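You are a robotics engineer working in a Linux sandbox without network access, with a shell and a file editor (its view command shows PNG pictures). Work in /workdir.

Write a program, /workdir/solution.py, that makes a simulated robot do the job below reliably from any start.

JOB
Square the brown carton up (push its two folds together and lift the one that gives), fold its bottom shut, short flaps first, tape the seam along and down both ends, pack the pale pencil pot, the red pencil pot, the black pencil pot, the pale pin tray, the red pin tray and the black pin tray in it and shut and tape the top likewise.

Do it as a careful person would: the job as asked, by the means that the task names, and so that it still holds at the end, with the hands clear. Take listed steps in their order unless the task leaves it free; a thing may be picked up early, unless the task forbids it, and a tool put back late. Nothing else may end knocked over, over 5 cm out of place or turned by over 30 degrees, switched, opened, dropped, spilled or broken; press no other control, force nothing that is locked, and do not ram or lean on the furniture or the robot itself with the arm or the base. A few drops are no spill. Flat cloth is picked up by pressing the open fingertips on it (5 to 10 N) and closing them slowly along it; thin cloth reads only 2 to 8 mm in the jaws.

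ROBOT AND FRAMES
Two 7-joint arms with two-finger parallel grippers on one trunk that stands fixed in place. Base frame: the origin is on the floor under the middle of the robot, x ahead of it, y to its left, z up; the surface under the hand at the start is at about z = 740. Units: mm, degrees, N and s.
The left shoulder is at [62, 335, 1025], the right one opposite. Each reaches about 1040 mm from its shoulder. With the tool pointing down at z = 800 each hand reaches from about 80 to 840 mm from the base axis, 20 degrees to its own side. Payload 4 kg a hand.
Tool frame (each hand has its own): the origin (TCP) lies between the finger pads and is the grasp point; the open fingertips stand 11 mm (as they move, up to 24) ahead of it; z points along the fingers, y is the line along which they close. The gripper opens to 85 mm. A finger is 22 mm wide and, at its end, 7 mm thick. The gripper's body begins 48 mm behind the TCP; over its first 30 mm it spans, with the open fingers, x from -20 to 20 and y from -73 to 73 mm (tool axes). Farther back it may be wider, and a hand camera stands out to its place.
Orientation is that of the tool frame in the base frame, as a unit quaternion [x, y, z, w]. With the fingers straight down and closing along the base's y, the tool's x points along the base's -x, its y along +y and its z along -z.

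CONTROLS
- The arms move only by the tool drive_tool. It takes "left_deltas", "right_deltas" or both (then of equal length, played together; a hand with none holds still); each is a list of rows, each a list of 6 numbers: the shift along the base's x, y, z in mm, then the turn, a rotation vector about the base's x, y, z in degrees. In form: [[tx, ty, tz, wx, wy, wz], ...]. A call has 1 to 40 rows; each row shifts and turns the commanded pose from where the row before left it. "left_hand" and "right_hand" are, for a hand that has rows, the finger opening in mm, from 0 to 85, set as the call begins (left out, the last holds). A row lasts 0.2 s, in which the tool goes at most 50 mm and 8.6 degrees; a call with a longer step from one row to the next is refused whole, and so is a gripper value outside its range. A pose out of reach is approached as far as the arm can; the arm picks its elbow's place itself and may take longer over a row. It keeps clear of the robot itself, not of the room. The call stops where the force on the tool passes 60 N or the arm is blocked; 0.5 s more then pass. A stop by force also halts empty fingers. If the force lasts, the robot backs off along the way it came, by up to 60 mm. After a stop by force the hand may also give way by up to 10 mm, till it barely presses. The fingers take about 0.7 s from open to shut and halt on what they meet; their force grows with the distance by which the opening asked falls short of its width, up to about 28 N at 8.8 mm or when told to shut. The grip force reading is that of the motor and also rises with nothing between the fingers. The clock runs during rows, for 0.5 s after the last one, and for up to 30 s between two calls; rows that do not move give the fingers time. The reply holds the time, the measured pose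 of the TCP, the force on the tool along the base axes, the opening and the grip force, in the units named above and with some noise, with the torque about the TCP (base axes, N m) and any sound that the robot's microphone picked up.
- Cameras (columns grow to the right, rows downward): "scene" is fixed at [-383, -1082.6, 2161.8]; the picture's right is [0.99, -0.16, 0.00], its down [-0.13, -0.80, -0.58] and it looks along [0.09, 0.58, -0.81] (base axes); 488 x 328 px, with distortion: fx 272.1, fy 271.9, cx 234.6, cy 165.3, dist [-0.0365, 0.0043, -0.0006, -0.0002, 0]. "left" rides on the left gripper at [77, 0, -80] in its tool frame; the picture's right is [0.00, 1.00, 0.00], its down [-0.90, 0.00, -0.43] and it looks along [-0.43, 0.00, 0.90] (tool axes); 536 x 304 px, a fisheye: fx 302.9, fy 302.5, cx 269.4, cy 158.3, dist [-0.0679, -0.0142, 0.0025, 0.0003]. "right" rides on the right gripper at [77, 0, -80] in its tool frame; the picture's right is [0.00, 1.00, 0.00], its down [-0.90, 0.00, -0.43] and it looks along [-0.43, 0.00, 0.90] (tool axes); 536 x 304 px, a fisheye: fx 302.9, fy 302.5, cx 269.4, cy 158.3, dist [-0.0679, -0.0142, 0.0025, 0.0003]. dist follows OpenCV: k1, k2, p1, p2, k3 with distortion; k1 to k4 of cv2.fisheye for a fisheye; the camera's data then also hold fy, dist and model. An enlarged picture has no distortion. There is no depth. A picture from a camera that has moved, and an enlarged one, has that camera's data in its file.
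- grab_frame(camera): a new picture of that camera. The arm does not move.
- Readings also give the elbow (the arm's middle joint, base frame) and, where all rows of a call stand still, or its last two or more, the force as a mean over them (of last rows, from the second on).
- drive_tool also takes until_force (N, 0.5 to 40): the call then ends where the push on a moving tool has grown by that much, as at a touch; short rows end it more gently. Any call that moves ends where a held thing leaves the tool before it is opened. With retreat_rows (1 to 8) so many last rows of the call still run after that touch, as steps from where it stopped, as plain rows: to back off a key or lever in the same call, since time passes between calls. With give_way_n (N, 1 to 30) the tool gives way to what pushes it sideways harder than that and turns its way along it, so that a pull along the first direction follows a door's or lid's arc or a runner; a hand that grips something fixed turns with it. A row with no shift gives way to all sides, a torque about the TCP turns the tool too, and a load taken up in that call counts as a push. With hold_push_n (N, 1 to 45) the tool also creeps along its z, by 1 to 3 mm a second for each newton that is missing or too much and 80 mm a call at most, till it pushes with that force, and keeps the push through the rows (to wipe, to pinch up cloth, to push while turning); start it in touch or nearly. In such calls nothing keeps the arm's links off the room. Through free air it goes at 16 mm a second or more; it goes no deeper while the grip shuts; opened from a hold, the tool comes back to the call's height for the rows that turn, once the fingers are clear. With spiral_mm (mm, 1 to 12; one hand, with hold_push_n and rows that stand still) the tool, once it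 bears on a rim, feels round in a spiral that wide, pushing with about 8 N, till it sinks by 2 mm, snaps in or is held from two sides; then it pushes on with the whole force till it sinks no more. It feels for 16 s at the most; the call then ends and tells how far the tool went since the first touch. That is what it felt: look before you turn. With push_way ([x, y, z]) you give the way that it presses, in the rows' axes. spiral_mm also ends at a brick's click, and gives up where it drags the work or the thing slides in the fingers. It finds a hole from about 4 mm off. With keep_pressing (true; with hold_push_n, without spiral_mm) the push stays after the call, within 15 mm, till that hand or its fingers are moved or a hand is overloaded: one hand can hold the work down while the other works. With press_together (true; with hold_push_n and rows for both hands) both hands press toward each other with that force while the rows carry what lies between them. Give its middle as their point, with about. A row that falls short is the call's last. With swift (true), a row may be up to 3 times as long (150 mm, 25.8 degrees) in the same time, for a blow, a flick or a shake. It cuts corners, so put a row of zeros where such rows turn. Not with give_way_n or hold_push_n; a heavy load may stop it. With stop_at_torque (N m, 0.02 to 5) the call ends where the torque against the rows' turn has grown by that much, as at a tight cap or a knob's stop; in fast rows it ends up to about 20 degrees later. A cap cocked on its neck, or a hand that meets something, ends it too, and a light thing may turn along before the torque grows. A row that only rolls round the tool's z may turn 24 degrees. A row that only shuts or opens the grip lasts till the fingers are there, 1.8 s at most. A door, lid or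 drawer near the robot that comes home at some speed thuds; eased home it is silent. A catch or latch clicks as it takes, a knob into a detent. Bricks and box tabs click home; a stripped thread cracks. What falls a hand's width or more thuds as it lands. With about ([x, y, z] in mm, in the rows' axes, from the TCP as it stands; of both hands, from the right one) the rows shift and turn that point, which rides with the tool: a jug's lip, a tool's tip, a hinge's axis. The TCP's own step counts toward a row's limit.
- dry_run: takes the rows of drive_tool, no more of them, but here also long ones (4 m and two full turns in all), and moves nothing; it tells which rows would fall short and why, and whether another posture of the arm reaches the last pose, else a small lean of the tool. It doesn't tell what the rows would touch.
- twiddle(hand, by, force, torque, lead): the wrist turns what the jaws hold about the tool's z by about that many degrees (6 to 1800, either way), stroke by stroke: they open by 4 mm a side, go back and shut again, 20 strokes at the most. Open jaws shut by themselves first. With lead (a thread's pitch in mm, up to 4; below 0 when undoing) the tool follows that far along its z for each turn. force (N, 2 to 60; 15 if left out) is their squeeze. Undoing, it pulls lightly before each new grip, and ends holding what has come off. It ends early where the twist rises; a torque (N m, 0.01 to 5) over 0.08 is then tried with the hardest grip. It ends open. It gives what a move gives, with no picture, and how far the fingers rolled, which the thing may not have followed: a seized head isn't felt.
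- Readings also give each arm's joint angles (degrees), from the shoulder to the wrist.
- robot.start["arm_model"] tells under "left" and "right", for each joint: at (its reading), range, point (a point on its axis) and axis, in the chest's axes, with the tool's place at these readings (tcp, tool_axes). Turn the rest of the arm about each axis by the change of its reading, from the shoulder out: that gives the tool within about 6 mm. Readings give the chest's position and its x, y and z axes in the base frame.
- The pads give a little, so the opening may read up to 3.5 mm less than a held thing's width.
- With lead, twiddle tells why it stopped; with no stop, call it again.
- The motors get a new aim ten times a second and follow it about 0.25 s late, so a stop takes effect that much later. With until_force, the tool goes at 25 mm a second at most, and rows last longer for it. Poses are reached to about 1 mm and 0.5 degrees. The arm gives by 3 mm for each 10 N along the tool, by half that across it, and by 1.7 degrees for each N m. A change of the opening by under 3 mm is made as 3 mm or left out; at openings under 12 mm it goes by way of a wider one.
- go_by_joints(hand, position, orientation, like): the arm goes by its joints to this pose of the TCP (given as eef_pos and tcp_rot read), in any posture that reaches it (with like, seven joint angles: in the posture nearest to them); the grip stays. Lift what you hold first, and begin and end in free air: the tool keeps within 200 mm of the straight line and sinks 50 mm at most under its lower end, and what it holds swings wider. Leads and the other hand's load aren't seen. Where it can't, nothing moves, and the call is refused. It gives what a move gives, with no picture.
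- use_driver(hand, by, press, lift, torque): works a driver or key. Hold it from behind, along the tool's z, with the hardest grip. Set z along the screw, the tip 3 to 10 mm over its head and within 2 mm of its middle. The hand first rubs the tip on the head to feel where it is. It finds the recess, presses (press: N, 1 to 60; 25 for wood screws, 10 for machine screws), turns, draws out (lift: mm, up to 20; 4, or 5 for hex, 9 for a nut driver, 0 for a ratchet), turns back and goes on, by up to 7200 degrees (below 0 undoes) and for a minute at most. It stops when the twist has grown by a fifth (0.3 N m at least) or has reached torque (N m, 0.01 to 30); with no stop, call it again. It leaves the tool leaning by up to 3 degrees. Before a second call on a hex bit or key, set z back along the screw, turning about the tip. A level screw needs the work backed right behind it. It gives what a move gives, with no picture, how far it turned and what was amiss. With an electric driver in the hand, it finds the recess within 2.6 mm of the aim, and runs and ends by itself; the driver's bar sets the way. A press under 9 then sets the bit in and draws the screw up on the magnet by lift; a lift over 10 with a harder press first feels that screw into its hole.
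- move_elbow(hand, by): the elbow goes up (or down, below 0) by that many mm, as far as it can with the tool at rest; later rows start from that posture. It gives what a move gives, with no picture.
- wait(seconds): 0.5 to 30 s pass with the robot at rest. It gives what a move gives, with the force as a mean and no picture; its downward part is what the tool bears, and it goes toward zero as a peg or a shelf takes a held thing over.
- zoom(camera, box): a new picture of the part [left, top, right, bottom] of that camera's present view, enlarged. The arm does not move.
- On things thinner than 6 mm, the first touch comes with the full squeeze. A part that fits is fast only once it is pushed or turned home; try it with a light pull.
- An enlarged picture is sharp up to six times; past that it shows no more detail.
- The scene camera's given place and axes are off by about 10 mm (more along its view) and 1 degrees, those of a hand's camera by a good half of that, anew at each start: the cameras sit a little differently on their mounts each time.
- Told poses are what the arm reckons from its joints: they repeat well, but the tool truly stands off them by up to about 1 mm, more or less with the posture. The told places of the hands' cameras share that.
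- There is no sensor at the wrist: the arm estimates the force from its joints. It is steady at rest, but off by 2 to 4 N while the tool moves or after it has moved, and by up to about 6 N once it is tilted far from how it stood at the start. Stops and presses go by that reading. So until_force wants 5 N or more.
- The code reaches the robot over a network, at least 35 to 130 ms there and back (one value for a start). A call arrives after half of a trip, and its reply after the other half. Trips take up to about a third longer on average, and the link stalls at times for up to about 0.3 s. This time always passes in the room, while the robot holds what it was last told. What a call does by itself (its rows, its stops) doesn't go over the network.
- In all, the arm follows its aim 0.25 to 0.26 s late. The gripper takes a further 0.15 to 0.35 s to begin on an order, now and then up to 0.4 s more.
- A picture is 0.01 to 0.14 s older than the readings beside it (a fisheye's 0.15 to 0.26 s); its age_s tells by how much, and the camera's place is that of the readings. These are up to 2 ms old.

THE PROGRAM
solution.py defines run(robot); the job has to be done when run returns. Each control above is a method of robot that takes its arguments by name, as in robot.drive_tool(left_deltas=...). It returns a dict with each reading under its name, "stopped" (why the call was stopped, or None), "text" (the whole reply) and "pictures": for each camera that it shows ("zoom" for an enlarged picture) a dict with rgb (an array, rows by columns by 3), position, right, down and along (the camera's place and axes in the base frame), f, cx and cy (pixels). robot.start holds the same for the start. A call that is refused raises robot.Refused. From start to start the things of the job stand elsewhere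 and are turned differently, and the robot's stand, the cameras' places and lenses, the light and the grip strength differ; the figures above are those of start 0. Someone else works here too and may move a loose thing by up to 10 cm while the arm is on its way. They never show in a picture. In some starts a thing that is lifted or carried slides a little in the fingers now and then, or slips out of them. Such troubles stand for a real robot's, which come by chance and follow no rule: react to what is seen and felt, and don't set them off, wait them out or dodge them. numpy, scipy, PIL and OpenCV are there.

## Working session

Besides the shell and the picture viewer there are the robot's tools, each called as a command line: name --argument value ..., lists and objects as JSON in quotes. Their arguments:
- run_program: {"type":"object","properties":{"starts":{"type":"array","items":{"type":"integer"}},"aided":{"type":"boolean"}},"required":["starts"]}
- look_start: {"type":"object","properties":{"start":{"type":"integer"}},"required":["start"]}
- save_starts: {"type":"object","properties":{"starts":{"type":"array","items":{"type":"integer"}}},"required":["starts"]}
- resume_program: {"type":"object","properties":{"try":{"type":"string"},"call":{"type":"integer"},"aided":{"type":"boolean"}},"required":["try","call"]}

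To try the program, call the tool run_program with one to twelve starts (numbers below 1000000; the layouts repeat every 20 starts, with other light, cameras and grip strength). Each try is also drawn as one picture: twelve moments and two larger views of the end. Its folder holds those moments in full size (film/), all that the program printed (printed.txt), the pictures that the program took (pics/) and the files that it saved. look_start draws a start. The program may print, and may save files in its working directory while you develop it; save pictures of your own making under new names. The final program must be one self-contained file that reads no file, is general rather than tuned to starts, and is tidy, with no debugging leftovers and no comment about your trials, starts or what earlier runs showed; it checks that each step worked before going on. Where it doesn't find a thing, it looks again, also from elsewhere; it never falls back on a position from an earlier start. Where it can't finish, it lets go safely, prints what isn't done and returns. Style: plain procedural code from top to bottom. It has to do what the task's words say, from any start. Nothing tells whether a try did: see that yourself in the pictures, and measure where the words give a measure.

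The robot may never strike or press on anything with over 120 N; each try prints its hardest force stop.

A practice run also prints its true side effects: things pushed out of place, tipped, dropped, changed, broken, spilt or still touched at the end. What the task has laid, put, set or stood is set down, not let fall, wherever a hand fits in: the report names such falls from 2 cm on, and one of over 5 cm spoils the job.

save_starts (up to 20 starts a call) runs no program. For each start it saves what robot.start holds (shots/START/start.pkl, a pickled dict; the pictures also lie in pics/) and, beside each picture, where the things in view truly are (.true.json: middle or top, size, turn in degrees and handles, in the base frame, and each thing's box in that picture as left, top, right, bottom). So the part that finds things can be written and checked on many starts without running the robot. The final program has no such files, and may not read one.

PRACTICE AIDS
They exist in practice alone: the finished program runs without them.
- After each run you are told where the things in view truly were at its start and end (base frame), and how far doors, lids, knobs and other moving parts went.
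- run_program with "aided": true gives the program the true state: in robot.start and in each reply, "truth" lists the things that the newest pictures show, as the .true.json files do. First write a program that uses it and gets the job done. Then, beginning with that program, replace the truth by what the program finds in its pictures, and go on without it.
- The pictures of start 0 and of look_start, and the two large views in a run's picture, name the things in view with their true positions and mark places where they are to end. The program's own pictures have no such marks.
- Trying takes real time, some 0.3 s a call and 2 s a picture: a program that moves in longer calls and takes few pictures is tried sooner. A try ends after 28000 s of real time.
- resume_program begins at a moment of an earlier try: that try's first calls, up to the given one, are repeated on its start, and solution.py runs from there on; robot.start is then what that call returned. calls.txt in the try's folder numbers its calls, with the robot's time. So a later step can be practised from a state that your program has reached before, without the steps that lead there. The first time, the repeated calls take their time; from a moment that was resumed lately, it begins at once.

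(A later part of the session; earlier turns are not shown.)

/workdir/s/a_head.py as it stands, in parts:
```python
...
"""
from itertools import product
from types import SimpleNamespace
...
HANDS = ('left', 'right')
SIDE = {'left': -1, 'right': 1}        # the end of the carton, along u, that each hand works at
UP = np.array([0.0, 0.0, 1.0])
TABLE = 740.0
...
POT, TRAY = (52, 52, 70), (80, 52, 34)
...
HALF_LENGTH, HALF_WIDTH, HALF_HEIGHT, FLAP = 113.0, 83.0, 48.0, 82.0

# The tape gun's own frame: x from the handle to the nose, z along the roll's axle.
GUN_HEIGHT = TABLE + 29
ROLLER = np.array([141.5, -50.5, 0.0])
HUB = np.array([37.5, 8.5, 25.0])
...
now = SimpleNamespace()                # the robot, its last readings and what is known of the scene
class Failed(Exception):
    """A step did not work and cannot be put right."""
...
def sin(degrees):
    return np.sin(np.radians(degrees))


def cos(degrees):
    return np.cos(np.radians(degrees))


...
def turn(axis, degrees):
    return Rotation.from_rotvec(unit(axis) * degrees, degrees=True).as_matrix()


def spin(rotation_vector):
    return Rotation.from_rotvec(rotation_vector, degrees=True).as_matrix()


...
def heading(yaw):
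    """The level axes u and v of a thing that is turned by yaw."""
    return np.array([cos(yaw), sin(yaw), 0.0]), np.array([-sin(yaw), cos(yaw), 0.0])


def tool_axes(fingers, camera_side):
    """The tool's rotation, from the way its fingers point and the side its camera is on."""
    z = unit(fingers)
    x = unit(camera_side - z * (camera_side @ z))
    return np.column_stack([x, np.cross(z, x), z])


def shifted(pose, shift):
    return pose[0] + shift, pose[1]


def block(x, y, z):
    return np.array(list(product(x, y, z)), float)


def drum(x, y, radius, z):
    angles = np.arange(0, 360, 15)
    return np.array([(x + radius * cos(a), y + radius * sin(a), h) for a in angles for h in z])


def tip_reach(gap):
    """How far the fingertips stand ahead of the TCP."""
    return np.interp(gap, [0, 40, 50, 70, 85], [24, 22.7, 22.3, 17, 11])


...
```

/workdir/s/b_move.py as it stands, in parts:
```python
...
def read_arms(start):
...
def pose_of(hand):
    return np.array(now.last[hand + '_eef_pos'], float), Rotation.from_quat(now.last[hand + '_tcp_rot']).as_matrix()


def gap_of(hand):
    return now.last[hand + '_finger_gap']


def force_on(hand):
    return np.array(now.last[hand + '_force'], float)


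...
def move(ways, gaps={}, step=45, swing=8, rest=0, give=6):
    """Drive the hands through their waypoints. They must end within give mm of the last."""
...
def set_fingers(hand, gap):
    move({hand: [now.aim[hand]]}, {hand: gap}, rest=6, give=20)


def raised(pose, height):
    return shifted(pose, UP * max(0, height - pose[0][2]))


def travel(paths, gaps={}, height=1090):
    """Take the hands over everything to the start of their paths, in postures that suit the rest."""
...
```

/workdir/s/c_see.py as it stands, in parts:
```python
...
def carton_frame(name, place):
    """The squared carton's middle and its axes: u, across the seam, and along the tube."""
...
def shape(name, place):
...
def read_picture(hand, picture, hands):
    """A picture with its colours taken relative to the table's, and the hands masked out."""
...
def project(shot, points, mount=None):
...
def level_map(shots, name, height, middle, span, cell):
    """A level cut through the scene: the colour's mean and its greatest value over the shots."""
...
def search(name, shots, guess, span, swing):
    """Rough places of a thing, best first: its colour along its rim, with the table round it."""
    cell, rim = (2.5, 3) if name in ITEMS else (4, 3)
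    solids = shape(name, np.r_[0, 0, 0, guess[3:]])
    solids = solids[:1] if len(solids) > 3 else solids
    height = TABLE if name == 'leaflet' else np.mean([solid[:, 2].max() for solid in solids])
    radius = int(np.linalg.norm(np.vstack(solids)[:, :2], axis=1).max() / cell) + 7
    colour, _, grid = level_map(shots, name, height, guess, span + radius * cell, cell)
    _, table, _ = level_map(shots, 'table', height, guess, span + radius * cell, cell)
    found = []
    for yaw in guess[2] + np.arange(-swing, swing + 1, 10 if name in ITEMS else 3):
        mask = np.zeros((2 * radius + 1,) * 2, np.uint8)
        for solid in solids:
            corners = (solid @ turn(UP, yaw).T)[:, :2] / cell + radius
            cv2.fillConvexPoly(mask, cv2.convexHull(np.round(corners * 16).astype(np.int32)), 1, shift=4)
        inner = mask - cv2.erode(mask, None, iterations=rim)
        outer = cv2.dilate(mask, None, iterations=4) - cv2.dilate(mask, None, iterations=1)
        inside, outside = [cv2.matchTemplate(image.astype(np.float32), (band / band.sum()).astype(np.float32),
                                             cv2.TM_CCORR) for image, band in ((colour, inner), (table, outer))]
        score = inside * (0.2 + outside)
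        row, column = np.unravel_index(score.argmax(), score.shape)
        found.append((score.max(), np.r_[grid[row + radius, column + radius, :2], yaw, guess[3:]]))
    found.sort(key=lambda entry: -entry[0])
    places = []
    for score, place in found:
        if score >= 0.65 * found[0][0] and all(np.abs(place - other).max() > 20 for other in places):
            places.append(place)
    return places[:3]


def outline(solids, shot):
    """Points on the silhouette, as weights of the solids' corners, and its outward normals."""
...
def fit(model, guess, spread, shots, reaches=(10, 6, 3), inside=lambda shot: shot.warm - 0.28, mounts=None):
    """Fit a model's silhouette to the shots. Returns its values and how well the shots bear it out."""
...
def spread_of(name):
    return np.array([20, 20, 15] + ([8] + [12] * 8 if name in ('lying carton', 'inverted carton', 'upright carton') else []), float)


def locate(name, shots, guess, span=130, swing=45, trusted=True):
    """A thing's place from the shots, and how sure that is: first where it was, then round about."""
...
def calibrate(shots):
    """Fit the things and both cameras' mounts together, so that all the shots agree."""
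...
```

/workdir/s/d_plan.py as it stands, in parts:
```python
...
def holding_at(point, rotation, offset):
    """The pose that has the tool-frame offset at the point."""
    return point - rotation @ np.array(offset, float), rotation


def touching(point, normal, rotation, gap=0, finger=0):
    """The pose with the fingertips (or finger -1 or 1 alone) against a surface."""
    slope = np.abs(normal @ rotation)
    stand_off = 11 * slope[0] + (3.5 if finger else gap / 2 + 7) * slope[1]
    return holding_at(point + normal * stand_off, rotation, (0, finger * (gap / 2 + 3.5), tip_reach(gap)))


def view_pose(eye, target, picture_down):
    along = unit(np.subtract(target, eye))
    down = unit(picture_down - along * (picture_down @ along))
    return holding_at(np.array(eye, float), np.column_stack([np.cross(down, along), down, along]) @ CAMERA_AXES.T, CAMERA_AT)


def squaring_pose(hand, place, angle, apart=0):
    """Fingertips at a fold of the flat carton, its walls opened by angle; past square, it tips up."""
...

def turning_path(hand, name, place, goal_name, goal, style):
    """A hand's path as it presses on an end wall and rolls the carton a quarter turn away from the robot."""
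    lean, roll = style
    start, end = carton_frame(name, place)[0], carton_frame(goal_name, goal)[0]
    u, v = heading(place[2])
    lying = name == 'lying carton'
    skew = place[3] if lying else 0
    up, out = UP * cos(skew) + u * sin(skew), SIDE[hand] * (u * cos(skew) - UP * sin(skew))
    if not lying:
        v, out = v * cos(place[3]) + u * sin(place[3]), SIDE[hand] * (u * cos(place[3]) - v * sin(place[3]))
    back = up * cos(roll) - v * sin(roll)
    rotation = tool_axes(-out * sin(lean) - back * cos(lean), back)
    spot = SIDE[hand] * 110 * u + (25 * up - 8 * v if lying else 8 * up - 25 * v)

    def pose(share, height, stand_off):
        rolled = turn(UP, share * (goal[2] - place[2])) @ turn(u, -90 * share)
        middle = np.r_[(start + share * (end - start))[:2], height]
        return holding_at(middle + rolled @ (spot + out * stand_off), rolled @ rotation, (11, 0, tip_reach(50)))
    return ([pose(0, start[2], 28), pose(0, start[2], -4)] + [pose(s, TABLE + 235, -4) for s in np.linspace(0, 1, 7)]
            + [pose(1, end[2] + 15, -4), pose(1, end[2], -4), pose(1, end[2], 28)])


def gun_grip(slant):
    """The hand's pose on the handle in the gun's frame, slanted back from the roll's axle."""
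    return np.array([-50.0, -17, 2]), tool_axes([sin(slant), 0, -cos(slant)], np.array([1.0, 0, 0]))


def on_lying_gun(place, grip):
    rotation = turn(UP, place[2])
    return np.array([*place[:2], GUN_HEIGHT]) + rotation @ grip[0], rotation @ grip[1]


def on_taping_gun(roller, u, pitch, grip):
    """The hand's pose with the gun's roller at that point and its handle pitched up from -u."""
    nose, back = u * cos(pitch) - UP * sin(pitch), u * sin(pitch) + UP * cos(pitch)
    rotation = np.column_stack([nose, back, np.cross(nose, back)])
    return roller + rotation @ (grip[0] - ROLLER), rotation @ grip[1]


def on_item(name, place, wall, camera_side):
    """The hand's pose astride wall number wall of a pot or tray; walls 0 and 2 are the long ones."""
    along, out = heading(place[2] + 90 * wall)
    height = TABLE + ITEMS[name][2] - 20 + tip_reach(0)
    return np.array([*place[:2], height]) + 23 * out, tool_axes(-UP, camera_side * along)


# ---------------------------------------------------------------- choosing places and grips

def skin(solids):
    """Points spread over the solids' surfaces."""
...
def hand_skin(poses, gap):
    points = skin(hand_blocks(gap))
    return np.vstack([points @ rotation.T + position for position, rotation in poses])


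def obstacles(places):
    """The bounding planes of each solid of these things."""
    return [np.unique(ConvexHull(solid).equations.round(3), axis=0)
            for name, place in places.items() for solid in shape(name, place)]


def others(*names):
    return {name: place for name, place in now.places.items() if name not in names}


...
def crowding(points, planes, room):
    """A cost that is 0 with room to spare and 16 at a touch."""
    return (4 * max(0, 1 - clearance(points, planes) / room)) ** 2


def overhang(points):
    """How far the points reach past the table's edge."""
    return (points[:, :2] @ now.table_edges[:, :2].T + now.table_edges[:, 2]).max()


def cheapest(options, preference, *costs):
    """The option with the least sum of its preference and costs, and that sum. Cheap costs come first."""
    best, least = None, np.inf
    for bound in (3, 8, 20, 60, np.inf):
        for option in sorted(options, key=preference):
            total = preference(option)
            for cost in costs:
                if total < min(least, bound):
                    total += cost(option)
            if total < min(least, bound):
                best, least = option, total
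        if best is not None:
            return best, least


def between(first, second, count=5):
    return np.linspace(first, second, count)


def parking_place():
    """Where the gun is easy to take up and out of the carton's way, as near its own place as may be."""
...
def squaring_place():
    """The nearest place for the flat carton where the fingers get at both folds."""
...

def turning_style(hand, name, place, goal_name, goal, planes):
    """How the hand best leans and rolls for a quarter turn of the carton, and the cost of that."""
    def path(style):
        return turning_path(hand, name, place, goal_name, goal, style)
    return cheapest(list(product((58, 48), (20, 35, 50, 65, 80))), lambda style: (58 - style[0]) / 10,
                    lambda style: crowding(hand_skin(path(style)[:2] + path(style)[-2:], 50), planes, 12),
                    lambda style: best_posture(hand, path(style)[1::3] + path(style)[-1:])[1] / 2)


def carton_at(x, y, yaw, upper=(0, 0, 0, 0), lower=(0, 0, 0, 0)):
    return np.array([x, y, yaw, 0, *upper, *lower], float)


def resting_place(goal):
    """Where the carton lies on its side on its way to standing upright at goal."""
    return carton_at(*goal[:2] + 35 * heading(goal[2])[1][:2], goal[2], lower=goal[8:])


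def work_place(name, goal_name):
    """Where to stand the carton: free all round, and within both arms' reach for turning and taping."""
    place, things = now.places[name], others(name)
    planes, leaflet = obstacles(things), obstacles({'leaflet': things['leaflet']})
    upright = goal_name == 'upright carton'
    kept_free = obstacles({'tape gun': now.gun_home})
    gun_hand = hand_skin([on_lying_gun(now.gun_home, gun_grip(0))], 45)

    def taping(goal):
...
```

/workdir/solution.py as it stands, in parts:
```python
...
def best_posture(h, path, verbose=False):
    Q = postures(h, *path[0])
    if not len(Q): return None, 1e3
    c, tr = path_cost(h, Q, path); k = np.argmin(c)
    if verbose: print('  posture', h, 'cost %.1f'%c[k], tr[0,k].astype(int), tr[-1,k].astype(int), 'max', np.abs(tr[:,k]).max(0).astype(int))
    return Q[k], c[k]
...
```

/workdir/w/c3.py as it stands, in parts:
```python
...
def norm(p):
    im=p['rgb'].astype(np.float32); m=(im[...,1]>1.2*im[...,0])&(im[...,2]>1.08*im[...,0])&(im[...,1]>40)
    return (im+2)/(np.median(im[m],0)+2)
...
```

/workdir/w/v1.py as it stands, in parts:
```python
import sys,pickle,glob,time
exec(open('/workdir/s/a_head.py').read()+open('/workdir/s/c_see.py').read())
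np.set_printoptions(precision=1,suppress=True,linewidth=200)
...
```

```bash
cd /workdir/s; python3 - <<'E'
s=open('d_plan.py').read()
a=s.index('def turning_path'); b=s.index('def gun_grip')
s=s[:a]+'''def carrying_path(hand, name, place, goal_name, goal, style):
    """A hand's path as it presses on an end wall and takes the carton to goal: sliding it if it
    is to stand as it does, else lifting it and rolling it a quarter turn away from the robot."""
    lean, roll = style
    start, end = carton_frame(name, place)[0], carton_frame(goal_name, goal)[0]
    u, v = heading(place[2])
    lying = name == 'lying carton'
    skewed = turn(v if lying else -UP, place[3])
    out, back = SIDE[hand] * skewed @ u, skewed @ (UP * cos(roll) - v * sin(roll))
    rotation = tool_axes(-out * sin(lean) - back * cos(lean), back)
    spot = SIDE[hand] * 110 * u + skewed @ (25 * UP - 8 * v if lying else 8 * UP - 25 * v * (name != goal_name))

    def pose(share, height, stand_off):
        rolled = turn(UP, share * (goal[2] - place[2])) @ turn(u, -90 * share * (name != goal_name))
        middle = np.r_[(start + share * (end - start))[:2], height]
        return holding_at(middle + rolled @ (spot + out * stand_off), rolled @ rotation, (11, 0, tip_reach(50)))
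    height, landing = (end[2], end[2]) if name == goal_name else (TABLE + 235, end[2] + 15)
    return ([pose(0, start[2], 28), pose(0, start[2], -4)] + [pose(s, height, -4) for s in np.linspace(0, 1, 7)]
            + [pose(1, landing, -4), pose(1, end[2], -4), pose(1, end[2], 28)])


def top_of(name):
    """The middle of the standing carton's top, at the height of the long flaps' hinges, and u and v."""
    middle, axes = carton_frame(name, now.places[name])
    return middle + HALF_HEIGHT * UP, axes[:, 0], axes[:, 1]


def flap_face(top, out, short, angle, reach):
    """A point of an upper flap, reach from its hinge and folded in by angle, and its outer normal."""
    hinge = top + (112 * out - 4 * UP if short else 82 * out)
    return hinge + reach * (UP * cos(angle) - out * sin(angle)), out * cos(angle) + UP * sin(angle)


'''+s[b:]
a=s.index('def on_item'); b=s.index('# ---------------------------------------------------------------- choosing')
s=s[:a]+'''def rolling_pose(point, normal, u, pitch, grip, force=8):
    """The hand's pose that presses the roller on the point; the longer the lever, the more the grip gives."""
    lever = np.linalg.norm(np.cross(on_taping_gun(0, u, pitch, grip)[0], normal))
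    return on_taping_gun(point + normal * (12 - force * (0.35 + (lever / 145) ** 2)), u, pitch, grip)


def item_grip(name):
    """The hand's pose astride a wall of a pot or tray, in a frame under the thing's middle that is turned
    like the carton it will stand in, and that frame's place in the carton."""
    column = list(ITEMS).index(name) % 3
    row, toward_middle = (44, -6) if ITEMS[name] is POT else (-31, 12)
    position = np.array([(23, 23, -23)[column], toward_middle, ITEMS[name][2] - 20 + tip_reach(0)])
    floor = (8, 4, 8)[column]
    return (position, tool_axes(-UP, np.array([0, toward_middle, 0]))), np.array([(-64, -4, 64)[column], row, floor])


def packing_path(name, place, quarter):
    """From above a pot or tray, gripped by one of its walls, to its place in the carton."""
    grip, slot = item_grip(name)
    carton = now.places['upright carton']
    at_table, in_carton = turn(UP, place[2] + 90 * quarter), turn(UP, carton[2])
    pick = np.array([*place[:2], TABLE]) + at_table @ grip[0], at_table @ grip[1]
    put = np.array([*carton[:2], TABLE]) + in_carton @ (slot + grip[0]), in_carton @ grip[1]
    lift = (2 * HALF_HEIGHT + FLAP + 25) * UP
    clear_of_leaflet = shifted(pick, lift - [max(0, pick[0][0] - put[0][0] - 60), 0, 0])
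    return [shifted(pick, 100 * UP), pick, shifted(pick, lift), clear_of_leaflet, shifted(put, lift), put]


'''+s[b:]
s=s.replace("turning_style","carrying_style").replace("turning_path","carrying_path").replace("for a quarter turn of the carton","to take the carton to goal")
a=s.index('def work_place')
s=s[:a]+'''def taping_reach(place):
    """The cost of taping there: at the left end the right wrist lies far across, near the mast and the left arm."""
    u, v = heading(place[2])
    wrist = place[:2] - (460 * u + 190 * v)[:2]
    return ((max(0, 110 - wrist[0]) / 25) ** 2 + (max(0, wrist[1] - 80) / 45) ** 2
            + ((place[0] - 450) / 110) ** 2 + ((place[1] + 300) / 150) ** 2 + ((place[2] + 73) / 20) ** 2)


def packing_reach(place):
    """The cost of packing there: one arm or the other has to reach both a thing and the carton from above."""
    def stretch(hand, point):
        return (max(0, np.linalg.norm(point[:2] - [60, -330 * SIDE[hand]]) - 610) / 15) ** 2
    ends = {hand: place[:2] - SIDE[hand] * 45 * heading(place[2])[0][:2] for hand in HANDS}
    return taping_reach(place) / 10 + max(min(stretch(hand, now.places[name]) + stretch(hand, ends[hand]) for hand in HANDS)
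                                          for name in ITEMS if name in now.places)


def work_place(name, goal_name, reach):
    """Where to stand the carton: free all round, within reach, and where the hands can take it."""
    place, things = now.places[name], others(name)
    planes, leaflet = obstacles(things), obstacles({'leaflet': things['leaflet']})
    gun_home = obstacles({'tape gun': now.gun_home})
    gun_hand = hand_skin([on_lying_gun(now.gun_home, gun_grip(0))], 45)
    by_way_of_side = (name, goal_name) == ('inverted carton', 'upright carton')

    def footing(goal):
        body = skin(shape(goal_name, goal))
        above = skin([block((-190, 190), (-170, 170), (75, 200))]) @ turn(UP, goal[2]).T + carton_frame(goal_name, goal)[0]
        cost = reach(goal) + crowding(body, planes, 50 if by_way_of_side else 25) + crowding(above, leaflet, 15)
        if by_way_of_side:
            cost += crowding(skin(shape('lying carton', resting_place(goal))), planes, 15)
        if name == goal_name:
            cost += crowding(body, gun_home, 10) + crowding(gun_hand, obstacles({goal_name: goal}), 8)
        return cost + max(0, overhang(body) + 20) ** 2

    def carrying(goal):
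        stops = [(name, place)] + [('lying carton', resting_place(goal))] * by_way_of_side + [(goal_name, goal)]
        return sum(carrying_style(hand, *first, *second, planes)[1]
                   for first, second in zip(stops, stops[1:]) for hand in HANDS) / 2
    lower = (90 if goal_name == 'upright carton' else 0,) * 4
    options = [carton_at(*p, lower=lower) for p in product(range(340, 601, 20), range(-420, -59, 20), (-90, -80, -70, -60))]
    options = sorted(sorted(options, key=reach)[:600], key=footing)
    return cheapest([goal for yaw in (-90, -80, -70, -60) for goal in [o for o in options if o[2] == yaw][:3]],
                    footing, carrying)[0]


def packing_choice(name):
    """The hand, and the wall to grip, that do best for a pot or tray."""
    place, planes = now.places[name], obstacles(others(name))
    options = list(product(HANDS, range(4) if ITEMS[name] is POT else (1, 3)))
    return cheapest(options, lambda option: 0,
                    lambda option: crowding(hand_skin(packing_path(name, place, option[1])[:3], 24), planes, 8),
                    lambda option: best_posture(option[0], packing_path(name, place, option[1]))[1])[0]
'''
s=s.replace('''    best, least = None, np.inf
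    for bound in (3, 8, 20, 60, np.inf):
        for option in sorted(options, key=preference):
            total = preference(option)
            for cost in costs:
                if total < min(least, bound):
                    total += cost(option)
            if total < min(least, bound):
                best, least = option, total
        if best is not None:
            return best, least
''','''    queue = sorted((preference(option), 0, i) for i, option in enumerate(options))
    while queue[0][1] < len(costs):
        total, counted, i = queue.pop(0)
        insort(queue, (total + costs[counted](options[i]), counted + 1, i))
    return options[queue[0][2]], queue[0][0]
''')
open('d_plan.py','w').write(s)
s=open('a_head.py').read()
s=s.replace("from itertools","from bisect import insort\nfrom itertools")
open('a_head.py','w').write(s)
s=open('c_see.py').read()
s=s.replace("""    return np.array([20, 20, 15] + ([8] + [12] * 8 if name in ('lying carton', 'inverted carton', 'upright carton') else []), float)
""","""    \"\"\"How far a thing's place may be from where it is expected.\"\"\"
    return np.array([20.0, 20, 15] + ([8] + [15] * 4 + [3] * 4) * (name in SQUARED))
""")
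s=s.replace("""    solids = solids[:1] if len(solids) > 3 else solids
""","""    solids = solids[:1] if name in SQUARED else solids
""")
s+='''

def table_edges(shots):
    """The lines that bound the table's top."""
    _, seen, grid = level_map(shots, 'table', TABLE, (550, -200), 800, 8)
    _, patches, sizes, _ = cv2.connectedComponentsWithStats(
        cv2.morphologyEx((seen > 0.7).astype(np.uint8), cv2.MORPH_OPEN, np.ones((3, 3))))
    areas = sizes[1:, cv2.CC_STAT_AREA]
    return ConvexHull(grid[np.isin(patches, 1 + np.flatnonzero(areas > 0.15 * areas.max()))][:, :2]).equations
'''
open('c_see.py','w').write(s)
s=open('a_head.py').read()
s=s.replace("\n# The tape gun's own","SQUARED = ('lying carton', 'inverted carton', 'upright carton')\n\n# The tape gun's own")
open('a_head.py','w').write(s)
E
cat > e_job.py <<'E'


# ---------------------------------------------------------------- looking

def shoot(hand):
    picture = now.robot.grab_frame(camera=hand)['pictures'][hand]
    return read_picture(hand, picture, [(pose_of(h), gap_of(h)) for h in HANDS])


def shoot_from(views):
    """A shot from each of the hands' poses."""
    travel({hand: poses for hand, poses in views.items()}, {hand: 85 for hand in views})
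    shots = []
    for poses in zip(*views.values()):
        move({hand: [pose] for hand, pose in zip(views, poses)}, rest=1, give=40)
        shots += [shoot(hand) for hand in views]
    return shots


def survey():
    """Find the table and all the things on it, and calibrate the cameras on them."""
    views = {}
    for hand, middle in (('left', 120), ('right', -380)):
        out = -SIDE[hand]
        views[hand] = [view_pose((x, middle + out * y, z), (to_x, middle + out * to_y, TABLE), -heading(-out * roll)[0])
                       for x, y, z, to_x, to_y, roll in ((420, -60, 1170, 480, 40, 70), (470, 0, 1340, 490, 0, 0),
                                                         (440, 60, 1170, 480, -80, -80), (460, 0, 1170, 420, -70, 0))]
    shots = shoot_from(views)
    regions = {'flat carton': ((470, -260, -90), 280, 45), 'tape gun': ((480, -550, 0), 280, 75),
               'leaflet': ((740, -240, -90), 280, 36)}
    regions.update({name: ((480, 140, 0), 400, 45 if size is POT else 90) for name, size in ITEMS.items()})
    now.places = {name: search(name, shots, np.array(region[0], float), *region[1:])[0] for name, region in regions.items()}
    calibrate(shots)
    found = {name: locate(name, shots, *region, trusted=False) for name, region in regions.items()}
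    now.places = {name: place for name, (place, sure) in found.items()}
    calibrate(shots)
    now.table_edges = table_edges(shots)
    for name, (place, sure) in found.items():
        if sure < (0.4 if name == 'leaflet' else SURE):
            look_at(name, HANDS if name in ('flat carton', 'leaflet') else ['left' if place[1] > -200 else 'right'])
    now.gun_home = now.places['tape gun']


def views_of(place, hands, offsets):
    """Each hand's view of a place from its own side; offsets are outward, away from the robot, and up."""
    u, v = heading(place[2] if len(place) > 3 else -90)
    middle = np.array([*place[:2], TABLE + 60])
    return {hand: [view_pose(middle + SIDE[hand] * out * u + away * v + up * UP, middle - 25 * v, -v)
                   for out, away, up in offsets] for hand in hands}


def look_at(name, hands=HANDS, from_here=False):
    """Find a thing afresh, from further places if need be. Returns how far it was from where it was thought to be."""
    expected = now.places[name]
    rounds = [[(210, -30, 400)], [(170, -90, 520), (260, 40, 460)]]
    for offsets in [None] * from_here + rounds:
        shots = shoot_from(views_of(expected, hands, offsets)) if offsets else [shoot(hand) for hand in hands]
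        place, sure = locate(name, shots, expected, 250 if offsets is rounds[-1] else 130,
                             180 if name == 'tape gun' and offsets else 90 if name in ITEMS else 45)
        report(name, place, sure, shots)
        if sure >= SURE:
            now.places[name] = place
            moved = np.linalg.norm((place - expected)[:3] * [1, 1, 2])
            return moved if offsets is None or not from_here else np.inf
    raise Failed(f'the {name} is not to be found')


def come_near(name, plan, gap):
    """Bring the hands to the start of the paths that plan gives, till the thing is seen to be still in place."""
    for _ in range(4):
        paths = plan()
        travel(paths, {hand: gap for hand in paths}, 1020 if name in ITEMS else 1090)
        if look_at(name, list(paths), from_here=True) < 12:
            return
    raise Failed(f'the {name} does not stay in one place')


def become(name, goal_name, place):
    """The carton has been given a new attitude: see that it has it."""
    del now.places[name]
    now.places[goal_name] = place
    look_at(goal_name)


# ---------------------------------------------------------------- the tape gun

def grip_gun(slant):
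    grip = gun_grip(slant)

    def path():
        pose = on_lying_gun(now.places['tape gun'], grip)
        return [shifted(pose, 30 * UP - 80 * pose[1][:, 2]), shifted(pose, 40 * UP), pose]
    come_near('tape gun', lambda: {'right': path()}, 45)
    move({'right': path()[1:]}, step=15, rest=1)
    set_fingers('right', 0)
    if not 16 < gap_of('right') < 27:
        raise Failed("the fingers missed the tape gun's handle")
    now.held, now.grip = 'tape gun', grip


def release_gun(place):
    now.held, now.places['tape gun'] = None, place
    set_fingers('right', 45)
    move({'right': [shifted(now.aim['right'], 70 * UP)]}, step=20)


def slide_gun(goal):
    """Slide the gun along the table, if it is not there yet."""
    for _ in range(3):
        if np.linalg.norm((now.places['tape gun'] - goal) * [1, 1, 3]) < 15:
            return
        grip_gun(0)
        move({'right': [on_lying_gun(place, now.grip) for place in between(now.places['tape gun'], goal)]}, step=12, swing=4, rest=1)
        release_gun(goal)
        look_at('tape gun', ['right'], from_here=True)
    raise Failed('the tape gun does not go where it should')


def check_grip():
    """See how the gun sits in the fingers, by the red hub of its roll."""
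    (position, rotation), shot = pose_of('right'), shoot('right')

    def grip_at(change):
        return now.grip[0] + change[:3], spin(change[3:]) @ now.grip[1]

    def hub(change):
        grip = grip_at(change)
        return [position + (drum(*HUB[:2], 37.5, HUB[2:]) - grip[0]) @ grip[1] @ rotation.T]
    change, sure = fit(hub, np.zeros(6), np.array([10, 1, 8, 1.5, 10, 1.5]), [shot], (45, 25, 10, 4, 3),
                       lambda shot: np.minimum(0.42 - shot.yellow, shot.warm - 0.9))
    report('grip', change, sure, [shot], hub(change))
    if sure < 0.5 or gap_of('right') < 16:
        raise Failed('the tape gun has turned in the fingers')
    now.grip = grip_at(change)


def put_gun_down():
    place = now.places['tape gun']
    travel({'right': [shifted(on_lying_gun(place, now.grip), rise * UP) for rise in (110, 0)]}, height=1200)
    check_grip()
    pose = on_lying_gun(place, now.grip)
    move({'right': [shifted(pose, 15 * UP)]}, step=20)
    move({'right': [shifted(pose, -UP)]}, step=4, rest=1)
    release_gun(place)
    look_at('tape gun', ['right'], from_here=True)


# ---------------------------------------------------------------- squaring and turning the carton

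def drag_flat_carton(goal):
    """Slide the flat carton with two fingertips pressed on its near flaps."""
    def pose(place, height):
        u, v = heading(place[2])
        return touching(np.array([*place[:2], TABLE + height]) + 60 * u - 85 * v, UP, tool_axes(-UP, v), 85)
    come_near('flat carton', lambda: {'right': [pose(now.places['flat carton'], 200), pose(goal, 3)]}, 85)
    start = now.places['flat carton']
    move({'right': [pose(start, 25)]})
    move({'right': [pose(start, 3)] + [pose(place, 3) for place in between(start, goal)] + [pose(goal, 25)]}, step=5, swing=2)
    now.places['flat carton'] = goal
    look_at('flat carton')


def square_up():
    """Push the folds together till the walls rise, bend them well past square, and let them come back."""
    def poses(angles, apart=0, rise=0):
        return {hand: [shifted(squaring_pose(hand, now.places['flat carton'], angle, apart), rise * UP) for angle in angles]
                for hand in HANDS}

    def approach():
        for _ in range(2):
            goal = squaring_place()
            if np.array_equal(goal, now.places['flat carton']):
                break
            drag_flat_carton(goal)
        return {hand: poses([2], 16, 150)[hand] + way for hand, way in poses([2, 80, 135]).items()}
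    come_near('flat carton', approach, 50)
    move(poses([2], 16, 20))
    move(poses([2], 16), step=10, rest=1)
    move(poses([2]), step=3, give=15)
    move(poses(np.arange(4, 136, 2.5)), rest=4, give=15)
    move(poses(np.arange(132, 84, -2.5)), rest=1, give=15)
    move(poses([85], 40), step=8)
    flat = now.places['flat carton']
    lying = carton_at(*flat[:2] + 18 * heading(flat[2])[0][:2], flat[2])
    lying[3] = 12
    become('flat carton', 'lying carton', lying)


def carry(name, goal_name, goal):
    """Take the carton between both hands to goal."""
    def paths():
        ends = name, now.places[name], goal_name, goal
        return {hand: carrying_path(hand, *ends, styles[hand]) for hand in HANDS}

    def approach():
        planes = obstacles(others(name))
        styles.update({hand: carrying_style(hand, name, now.places[name], goal_name, goal, planes)[0] for hand in HANDS})
        return {hand: [shifted(path[0], 130 * UP)] + path for hand, path in paths().items()}
    styles = {}
    travel(approach(), {hand: 50 for hand in HANDS})
    for first, last, step in ((0, 1, 30), (1, 2, 6), (2, 10, 18), (10, 11, 5), (11, 12, 6)):
        move({hand: path[first:last] for hand, path in paths().items()}, step=step, swing=5, give=12)
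    become(name, goal_name, goal)


def stand_bottom_up():
    carry('lying carton', 'inverted carton', work_place('lying carton', 'inverted carton', taping_reach))


def stand_upright():
    goal = work_place('inverted carton', 'upright carton', packing_reach)
    carry('inverted carton', 'lying carton', resting_place(goal))
    carry('lying carton', 'upright carton', goal)


def slide_to_taping_place():
    name = 'upright carton'
    goal = work_place(name, name, taping_reach)
    carry(name, name, np.r_[goal[:3], now.places[name][3:]])


# ---------------------------------------------------------------- the flaps

def fold_flaps(name):
    """Fold the short flaps in and hold them, then fold the long flaps over them."""
    top, u, v = top_of(name)
    angles = dict(zip(('left', 'right', 'near', 'far'), now.places[name][4:8]))
    edge_on, leaning, upright = (tool_axes(-UP * cos(35) + u * sin(35), -u), tool_axes(-UP * cos(35) + u * sin(35), v),
                                 tool_axes(-UP, v))

    def short(hand, angle, stand_off=0):
        point, normal = flap_face(top + 36 * v, SIDE[hand] * u, True, angle,
                                  np.interp(angle, [40, 90], [64, 42 if hand == 'left' else 64]))
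        point = point + normal * (1.5 + stand_off)
        return touching(point, normal, edge_on) if hand == 'left' else touching(point, normal, upright, 85, 1)

    def long(hand, angle):
        out = SIDE[hand] * v
        point, _ = flap_face(top + (-68 if hand == 'left' else 45) * u, out, False, angle, FLAP - np.interp(angle, [0, 30, 70], [3, 2.5, 0]))
        point = point + 1.5 * abs(sin(angle)) * UP + np.interp(angle, [0, 60, 90], [3, 3, 18]) * out
        return touching(point, UP, leaning) if hand == 'left' else touching(point, UP, upright, 85)

    def fold_long(hand, start):
        over = shifted(long(hand, start), 25 * UP)
        move({hand: [raised(now.aim[hand], over[0][2]), over]}, step=25)
        move({hand: [long(hand, start)]}, step=5)
        move({hand: [long(hand, angle) for angle in np.linspace(start, 91, 18)]}, step=8, give=12)
    begin = min(angles['left'], angles['right'], 0)
    travel({hand: [shifted(short(hand, begin, 22), 70 * UP), short(hand, 95), long(hand, 0), long(hand, 91)] for hand in HANDS},
           {'left': 0, 'right': 85})
    move({hand: [short(hand, begin, 22)] for hand in HANDS}, step=25)
    move({hand: [short(hand, angle) for angle in np.linspace(begin - 5, 95, 16)] for hand in HANDS}, step=8, give=12)
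    fold_long('left', angles['near'])
    fold_long('right', angles['far'])
    move({hand: [shifted(now.aim[hand], 90 * UP)] for hand in HANDS}, step=12)
    now.places[name][4:8] = 88, 88, 50, 50
    look_at(name)


def spread_long_flaps():
    """Bend both long flaps outward, so that a hand gets down between them."""
    name = 'upright carton'
    top, u, v = top_of(name)

    def inside(hand, angle):
        point, normal = flap_face(top, SIDE[hand] * v, False, angle, 66)
        return touching(point - 1.5 * normal, -normal, tool_axes(-UP * cos(30) - SIDE[hand] * u * sin(30), -v))
    travel({hand: [shifted(inside(hand, 22), 70 * UP), inside(hand, -65)] for hand in HANDS}, {hand: 0 for hand in HANDS})
    move({hand: [inside(hand, 22)] for hand in HANDS}, step=15)
    move({hand: [inside(hand, angle) for angle in np.linspace(15, -65, 14)] for hand in HANDS}, step=8, rest=2, give=12)
    move({hand: [inside(hand, -30), inside(hand, 0), shifted(inside(hand, 0), 60 * UP)] for hand in HANDS}, step=12)
    now.places[name][6:8] = -20
    look_at(name)


# ---------------------------------------------------------------- taping

def tape_seam(name):
    """One strip: up the right end, along the seam and down the left end, where it is torn off."""
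    top, u, v = top_of(name)

    def on_wall(end, height, pitch, force=8):
        return rolling_pose(top + end * 111.5 * u + height * UP, end * u, u, pitch, now.grip, force)

    def on_top(along, pitch, force=8):
        return rolling_pose(top + along * u + 1.5 * UP, UP, u, pitch, now.grip, force)

    def on_edge(end, angle, pitch):
        normal = end * u * cos(angle) + UP * sin(angle)
        return rolling_pose(top + end * 107.5 * u - 2.5 * UP + 4 * normal, normal, u, pitch, now.grip)

    def roll(poses):
        now.heard = ''
        move({'right': poses}, step=5, swing=4, give=20)
        report('roll', None, 'rip' in now.heard, [])

    grip_gun(50)
    move({'right': [shifted(now.aim['right'], 60 * UP)]}, step=10)
    travel({'right': [shifted(on_wall(1, 0, 115), 70 * u + 40 * UP), on_wall(1, -55, 122), on_top(0, 118), on_top(0, 40),
                      on_wall(-1, 0, 35), on_wall(-1, -55, 35)]}, height=1200)
    check_grip()
    straddle = touching(top - 60 * u + 1.5 * UP, UP, tool_axes(-UP * cos(35) + u * sin(35), UP), 85)
    steady = touching(top - 60 * u + 62 * v + 1.5 * UP, UP, tool_axes(0.9 * u - 0.55 * v - UP, v))
    travel({'left': [shifted(straddle, 90 * UP), straddle, shifted(straddle, 40 * UP), shifted(steady, 40 * UP), steady]}, {'left': 85})
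    move({'left': [shifted(straddle, 10 * UP)]}, step=10)
    move({'left': [shifted(straddle, -17 * UP)]}, step=4, give=25)
    move({'right': [shifted(on_wall(1, -55, 122), 35 * u)]}, step=25)
    move({'right': [on_wall(1, -55, 122)]}, step=4, rest=1, give=20)
    roll([on_wall(1, -4, 122)] + [on_edge(1, angle, 120) for angle in range(0, 91, 15)] + [on_top(105, 118), on_top(0, 118)])
    move({'left': [shifted(straddle, 40 * UP)]}, step=10)
    move({'left': [shifted(steady, 40 * UP), shifted(steady, 8 * UP)]}, {'left': 0}, step=20)
    move({'left': [shifted(steady, -17 * UP)]}, step=4, give=25)
    move({'right': [on_top(0, pitch, 3) for pitch in np.linspace(118, 40, 12)]}, give=20)
    check_grip()
    roll([on_top(0, 40), on_top(-105, 38)])
    roll([on_edge(-1, angle, 36) for angle in range(90, -1, -15)] + [on_wall(-1, -4, 35), on_wall(-1, -55, 35)])
    now.heard = ''
    move({'right': [shifted(now.aim['right'], -95 * u + 20 * UP)]}, step=8, give=20)
    report('snap', None, 'snap' in now.heard, [])
    move({'left': [shifted(steady, 40 * UP)]}, step=10)
    move({'left': [shifted(steady, 200 * UP + [0, 150, 0])]})
    put_gun_down()
    now.places[name][4:8] = 90
    look_at(name)


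# ---------------------------------------------------------------- packing

def pack(name):
    choice = []

    def approach():
        choice[:] = packing_choice(name)
        return {choice[0]: packing_path(name, now.places[name], choice[1])}
    come_near(name, approach, 24)
    hand, path = choice[0], packing_path(name, now.places[name], choice[1])
    move({hand: [shifted(path[1], 35 * UP)]})
    move({hand: path[1:2]}, step=10, rest=1)
    set_fingers(hand, 0)
    if not 2 < gap_of(hand) < 9:
        raise Failed(f'the fingers missed the {name}')
    now.held = name
    move({hand: path[2:5]}, step=30, rest=1)
    move({hand: [shifted(path[5], 15 * UP)]}, step=15)
    move({hand: path[5:]}, step=4, rest=1)
    report('put', None, gap_of(hand), [])
    now.held = None
    del now.places[name]
    set_fingers(hand, 15)
    move({hand: [shifted(path[5], 25 * UP)]}, step=8)
    move({hand: path[4:5]}, step=25)
    look_at('upright carton')


# ---------------------------------------------------------------- the job

def begin(robot):
    now.robot, now.last, now.held, now.heard = robot, robot.start, None, ''
    now.aim = {hand: pose_of(hand) for hand in HANDS}
    now.mount = {hand: np.zeros(6) for hand in HANDS}
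    now.table_colour = {}
    read_arms(robot.start)


STEPS = [('find the things', survey),
         ('make room for the carton', lambda: slide_gun(parking_place())),
         ('square the carton up', square_up),
         ('stand it bottom up', stand_bottom_up),
         ('fold its bottom shut', lambda: fold_flaps('inverted carton')),
         ('tape its bottom', lambda: tape_seam('inverted carton')),
         ('stand it upright', stand_upright),
         ('open its top', spread_long_flaps),
         *[(f'pack the {name}', lambda name=name: pack(name)) for name in ITEMS],
         ('bring it within reach of the tape gun', slide_to_taping_place),
         ('fold its top shut', lambda: fold_flaps('upright carton')),
         ('tape its top', lambda: tape_seam('upright carton')),
         ('put the tape gun back', lambda: slide_gun(now.gun_home))]
E
sed -i 's/^SQUARED = /SURE = 0.6                             # the share of an outline that pictures must bear out\nSQUARED = /' a_head.py
cat > dev.py <<'E'


import pickle, base64, traceback, time as _time, zlib
np.set_printoptions(precision=1, suppress=True, linewidth=200)
def truths():
    return {t['name'].replace('brown carton ', '').replace('brown carton', 'carton'): t for t in getattr(now, 'truth', [])}
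def report(name, place, sure, shots, solids=None):
    T = truths(); s = ''
    if name in ITEMS or name == 'tape gun':
        t = T.get('red tape gun' if name == 'tape gun' else name)
        if t: per = 90 if 'pot' in name else 360 if 'gun' in name else 180; s = 'err %s' % np.r_[place[:2] - t['centre'][:2], (place[2] - t['yaw'] + per / 2) % per - per / 2]
    elif name in SQUARED:
        ws = [np.array(T[w]['centre']) for w in ('left wall', 'right wall') if w in T]
        if len(ws) == 2: s = 'err %s' % (carton_frame(name, place)[0] - (ws[0] + ws[1]) / 2)
        s += ' ' + ' '.join(f"{n.replace(' flap','').replace('bottom','B').replace('top','T').replace(' wall','W').replace(' ','')[0]}{n.split()[1][0]}={v['now']:.0f}" for n, v in sorted(T.items(), key=lambda e: e[0].split()[1:2]) if 'now' in v and n not in ('back wall', 'right wall'))
    elif name == 'grip' and 'red tape gun' in T:
        t = T['red tape gun']; p, R = pose_of('right'); g = now.grip[0] + place[:3], spin(place[3:]) @ now.grip[1]; Rg = R @ g[1].T; pg = p - Rg @ g[0]
        s = 'true centre %s handle %s' % (Rg.T @ (t['centre'] - pg), Rg.T @ (t['handles'][0] - pg) - [-93.4, -17, 0])
    elif place is None: s = 'F %s %s' % (force_on('left'), force_on('right'))
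    print('  %.0f %s %s %.2f %s' % (now.last['time'], name, '' if place is None else place.round().astype(int) if len(place) > 6 else place, sure, s))
    if shots:
        now.count += 1; ims = []
        for shot in shots:
            im = np.ascontiguousarray(shot.picture['rgb'][:, :, ::-1]); so = solids or shape(name, place)
            w, n = outline(so, shot)
            for q in project(shot, w @ np.vstack(so)): cv2.circle(im, tuple(q.round().astype(int).tolist()), 0, (0, 255, 255), -1)
            ims.append(im)
        cv2.imwrite('v%03d_%s.png' % (now.count, name.replace(' ', '_')), np.hstack(ims))
        pickle.dump((name, place, [(s.hand, s.picture, s.hands) for s in shots], now.mount, now.table_colour, now.truth), open('v%03d.pkl' % now.count, 'wb'))
def shoot(hand):
    r = now.robot.grab_frame(camera=hand)
    if now.truth_time != now.last['time']: now.truth, now.truth_time = [], now.last['time']
    now.truth = now.truth + r.get('truth', [])
    hands = [(pose_of(h), gap_of(h)) for h in HANDS]
    shot = read_picture(hand, r['pictures'][hand], hands); shot.hands = hands
    return shot
KEEP = ('mount', 'table_colour', 'places', 'table_edges', 'gun_home', 'held', 'grip')
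def run(robot):
    begin(robot); now.count = 0; now.truth = []; now.truth_time = -1
    if STATE: now.__dict__.update(pickle.loads(zlib.decompress(base64.b64decode(STATE))))
    for i, (what, step) in list(enumerate(STEPS))[FIRST:LAST]:
        t0 = _time.process_time(); print(i, what, 't', now.last['time'])
        try: step()
        except Exception:
            print(''.join(traceback.format_exc().splitlines(True)[-9:])); print(now.last['text'][:900]); return
        open('state%02d.txt' % (i + 1), 'w').write('%s\n%s' % (now.last['time'], base64.b64encode(zlib.compress(pickle.dumps({k: getattr(now, k) for k in KEEP if hasattr(now, k)}))).decode()))
E
cat > ../w/mk.py <<'E'
import sys,glob,re
# mk.py LAST            : from the start up to step LAST
# mk.py LAST RUN FIRST  : resume from the state that RUN saved before step FIRST
src=''.join(open(f'/workdir/s/{f}.py').read() for f in ('a_head','b_move','c_see','d_plan','e_job','dev'))
last=int(sys.argv[1]); state='';first=0
if len(sys.argv)>2:
    d=glob.glob(f'/workdir/runs/{sys.argv[2]}*')[0]; first=int(sys.argv[3]); t,state=open(f'{d}/state{first:02d}.txt').read().split('\n')
    print(d,'time',t); L=open(d+'/calls.txt').read().splitlines()
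    print('\n'.join(l[:110] for l in L if re.search(r'\b%s\b'%re.escape(t),l[:40])))
open('/workdir/solution.py','w').write(src+f'\nSTATE={state!r}\nFIRST={first}\nLAST={last}\n')
compile(open('/workdir/solution.py').read(),'s','exec')
E
cd ..; head -12 runs/034_start3/calls.txt | cut -c1-150; python3 w/mk.py 6
```

```text
1 6.7 s go_by_joints
2 10.3 s go_by_joints
3 11.5 s drive_tool
4 11.7 s grab_frame
5 11.8 s grab_frame
6 14.6 s drive_tool
7 14.7 s grab_frame
8 14.9 s grab_frame
9 18.1 s drive_tool
10 18.2 s grab_frame
11 18.4 s grab_frame
12 21.4 s drive_tool
```

run_program --starts '[3]' --aided true

```text
start 3: the program ran to its end; ended at 100 s after 60 calls; force stops 0; side effects: none; picture: runs/036_start3/film.png
truly, at the start (base frame, mm): brown carton middle [373.0, -155.0, 742.0], turned -90.0 degrees; pale pencil pot middle [572.0, 179.0, 775.0], turned -32.0 degrees; brown carton inside top [331.0, -155.0, 823.0], turned -90.0 degrees; red pencil pot middle [383.0, 103.0, 775.0], turned -168.0 degrees; black pencil pot middle [235.0, 185.0, 775.0], turned 3.0 degrees; pale pin tray middle [545.0, -47.0, 757.0], turned -80.0 degrees; red pin tray middle [345.0, 256.0, 757.0], turned 152.0 degrees; black pin tray middle [581.0, 64.0, 757.0], turned 144.0 degrees; leaflet middle [707.0, -235.0, 873.0], turned -90.0 degrees; brown carton front top flap middle [462.0, -155.0, 742.0], turned to 0.0 degrees (shut 90.0, open 0.0); brown carton left top flap middle [458.0, -125.0, 748.0], turned to 0.0 degrees (shut 90.0, open 0.0); brown carton back top flap middle [462.0, -315.0, 751.0], turned to 0.0 degrees (shut 90.0, open 0.0); brown carton left wall middle [373.0, -125.0, 748.0], turned to 2.0 degrees (shut 90.0, open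 0.0); brown carton back wall middle [373.0, -315.0, 751.0], turned to 178.0 degrees (shut 90.0, open 0.0); brown carton left bottom flap middle [288.0, -125.0, 748.0], turned to 0.0 degrees (shut 90.0, open 0.0); brown carton front bottom flap middle [284.0, -155.0, 742.0], turned to 0.0 degrees (shut 90.0, open 0.0)
truly, at the end (base frame, mm): pale pencil pot middle [572.0, 179.0, 775.0], turned -32.0 degrees; brown carton inside top [331.0, -155.0, 823.0], turned -90.0 degrees; red pencil pot middle [383.0, 103.0, 775.0], turned -168.0 degrees; black pencil pot middle [235.0, 185.0, 775.0], turned 3.0 degrees; pale pin tray middle [545.0, -47.0, 757.0], turned -80.0 degrees; red pin tray middle [345.0, 256.0, 757.0], turned 152.0 degrees; black pin tray middle [581.0, 64.0, 757.0], turned 144.0 degrees; brown carton left bottom flap middle [288.0, -125.0, 748.0], turned to 0.0 degrees (shut 90.0, open 0.0); brown carton back bottom flap middle [284.0, -315.0, 751.0], turned to 0.0 degrees (shut 90.0, open 0.0); brown carton right bottom flap middle [288.0, -345.0, 745.0], turned to -0.0 degrees (shut 90.0, open 0.0); brown carton left wall middle [373.0, -125.0, 748.0], turned to 2.0 degrees (shut 90.0, open 0.0); brown carton back wall middle [373.0, -315.0, 751.0], turned to 178.0 degrees (shut 90.0, open 0.0); brown carton front bottom flap middle [284.0, -155.0, 742.0], turned to 0.0 degrees (shut 90.0, open 0.0); brown carton left top flap middle [458.0, -125.0, 748.0], turned to 0.0 degrees (shut 90.0, open 0.0); brown carton right top flap middle [458.0, -345.0, 745.0], turned to -0.0 degrees (shut 90.0, open 0.0); brown carton back top flap middle [462.0, -315.0, 751.0], turned to 0.0 degrees (shut 90.0, open 0.0)
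truly, parts that move: brown carton front top flap turns from 90 (shut) to 0 (open) degrees: 0 at the start, 0 to 0 on the way, 0 at the end; brown carton left top flap turns from 90 (shut) to 0 (open) degrees: 0 at the start, 0 to 0 on the way, 0 at the end; brown carton back top flap turns from 90 (shut) to 0 (open) degrees: 0 at the start, 0 to 0 on the way, 0 at the end; brown carton left wall turns from 90 (shut) to 0 (open) degrees: 2 at the start, 2 to 2 on the way, 2 at the end; brown carton back wall turns from 90 (shut) to 0 (open) degrees: 178 at the start, 178 to 178 on the way, 178 at the end; brown carton left bottom flap turns from 90 (shut) to 0 (open) degrees: 0 at the start, 0 to 0 on the way, 0 at the end; brown carton front bottom flap turns from 90 (shut) to 0 (open) degrees: 0 at the start, 0 to 0 on the way, 0 at the end; brown carton back bottom flap turns from 90 (shut) to 0 (open) degrees: 0 at the start, 0 to 0 on the way, 0 at the end
0 find the things t 0.0
1 make room for the carton t 18.9
  38 tape gun [ 391.4 -571.    10.2] 0.90 err [-0.6  0.   0.2]
  49 tape gun [ 391.6 -608.3   10.6] 0.91 err [-0.4 -0.3  0.6]
2 square the carton up t 49.0
  56 flat carton [ 375.  -233.6  -90.9] 0.58 
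  62 flat carton [ 374.4 -233.3  -89.6] 0.81 
  68 flat carton [ 372.6 -233.7  -89.4] 0.56 
  75 flat carton [ 374.1 -233.   -89.6] 0.84 
  80 flat carton [ 373.  -233.9  -89.5] 0.56 
  87 flat carton [ 374.5 -233.4  -89.6] 0.88 
  93 flat carton [ 372.3 -233.2  -89.5] 0.53 
  100 flat carton [ 374.7 -233.4  -89.7] 0.81 
  File "solution.py", line 1241, in run
    try: step()
         ~~~~^^
  File "solution.py", line 997, in square_up
    come_near('flat carton', approach, 50)
    ~~~~~~~~~^^^^^^^^^^^^^^^^^^^^^^^^^^^^^
  File "solution.py", line 896, in come_near
    raise Failed(f'the {name} does not stay in one place')
<run_path>.Failed: the flat carton does not stay in one place

time: 99.7
left_eef_pos: [311.6, -70.5, 1106.8]
left_tcp_rot: [0.946, 0.055, 0.219, 0.233]
left_force: [-1.9, -1.7, -1.7]
left_mean force: [-1.93, -1.67, -1.73]
left_wrist_torque: [-0.16, -0.39, 0.19]
left_finger_gap: 85.1
left_grasp_force: 0.1
left_joint angles: [31.9, 0.2, -34.5, 106.9, 21.8, 39.9, -85.8]
left_elbow: [62.1, 337.1, 1446.0]
right_eef_pos: [309.7, -390.7, 1107.2]
right_tcp_rot: [0.946, -0.053, 0.221, -0.233]
right_force: [-0.2, -0.6, -1.0]
right_mean force: [-0.25, -0.67, -1.08]
right_wrist_torque: [0.29, -0.32, -0.16]
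right_finger_gap: 85.1
right_grasp_force: 0.2
right_joint angles: [-16.6, -15.0, 32.4, 117.7, -30.2, 77.9, 48.7]
right_elbow: [-43.0, -305.9, 1432.0]
left joints allow a turn about the tool's z of: [260.0, -90.0]
right joints allow a turn about the tool's z of: [230.0, -260.0]
chest position: [-0.1, 0.1, 1024.8]
chest axes: [[1.0, 0.0, 0.0], [0.0, 1.0, 0.0]
```

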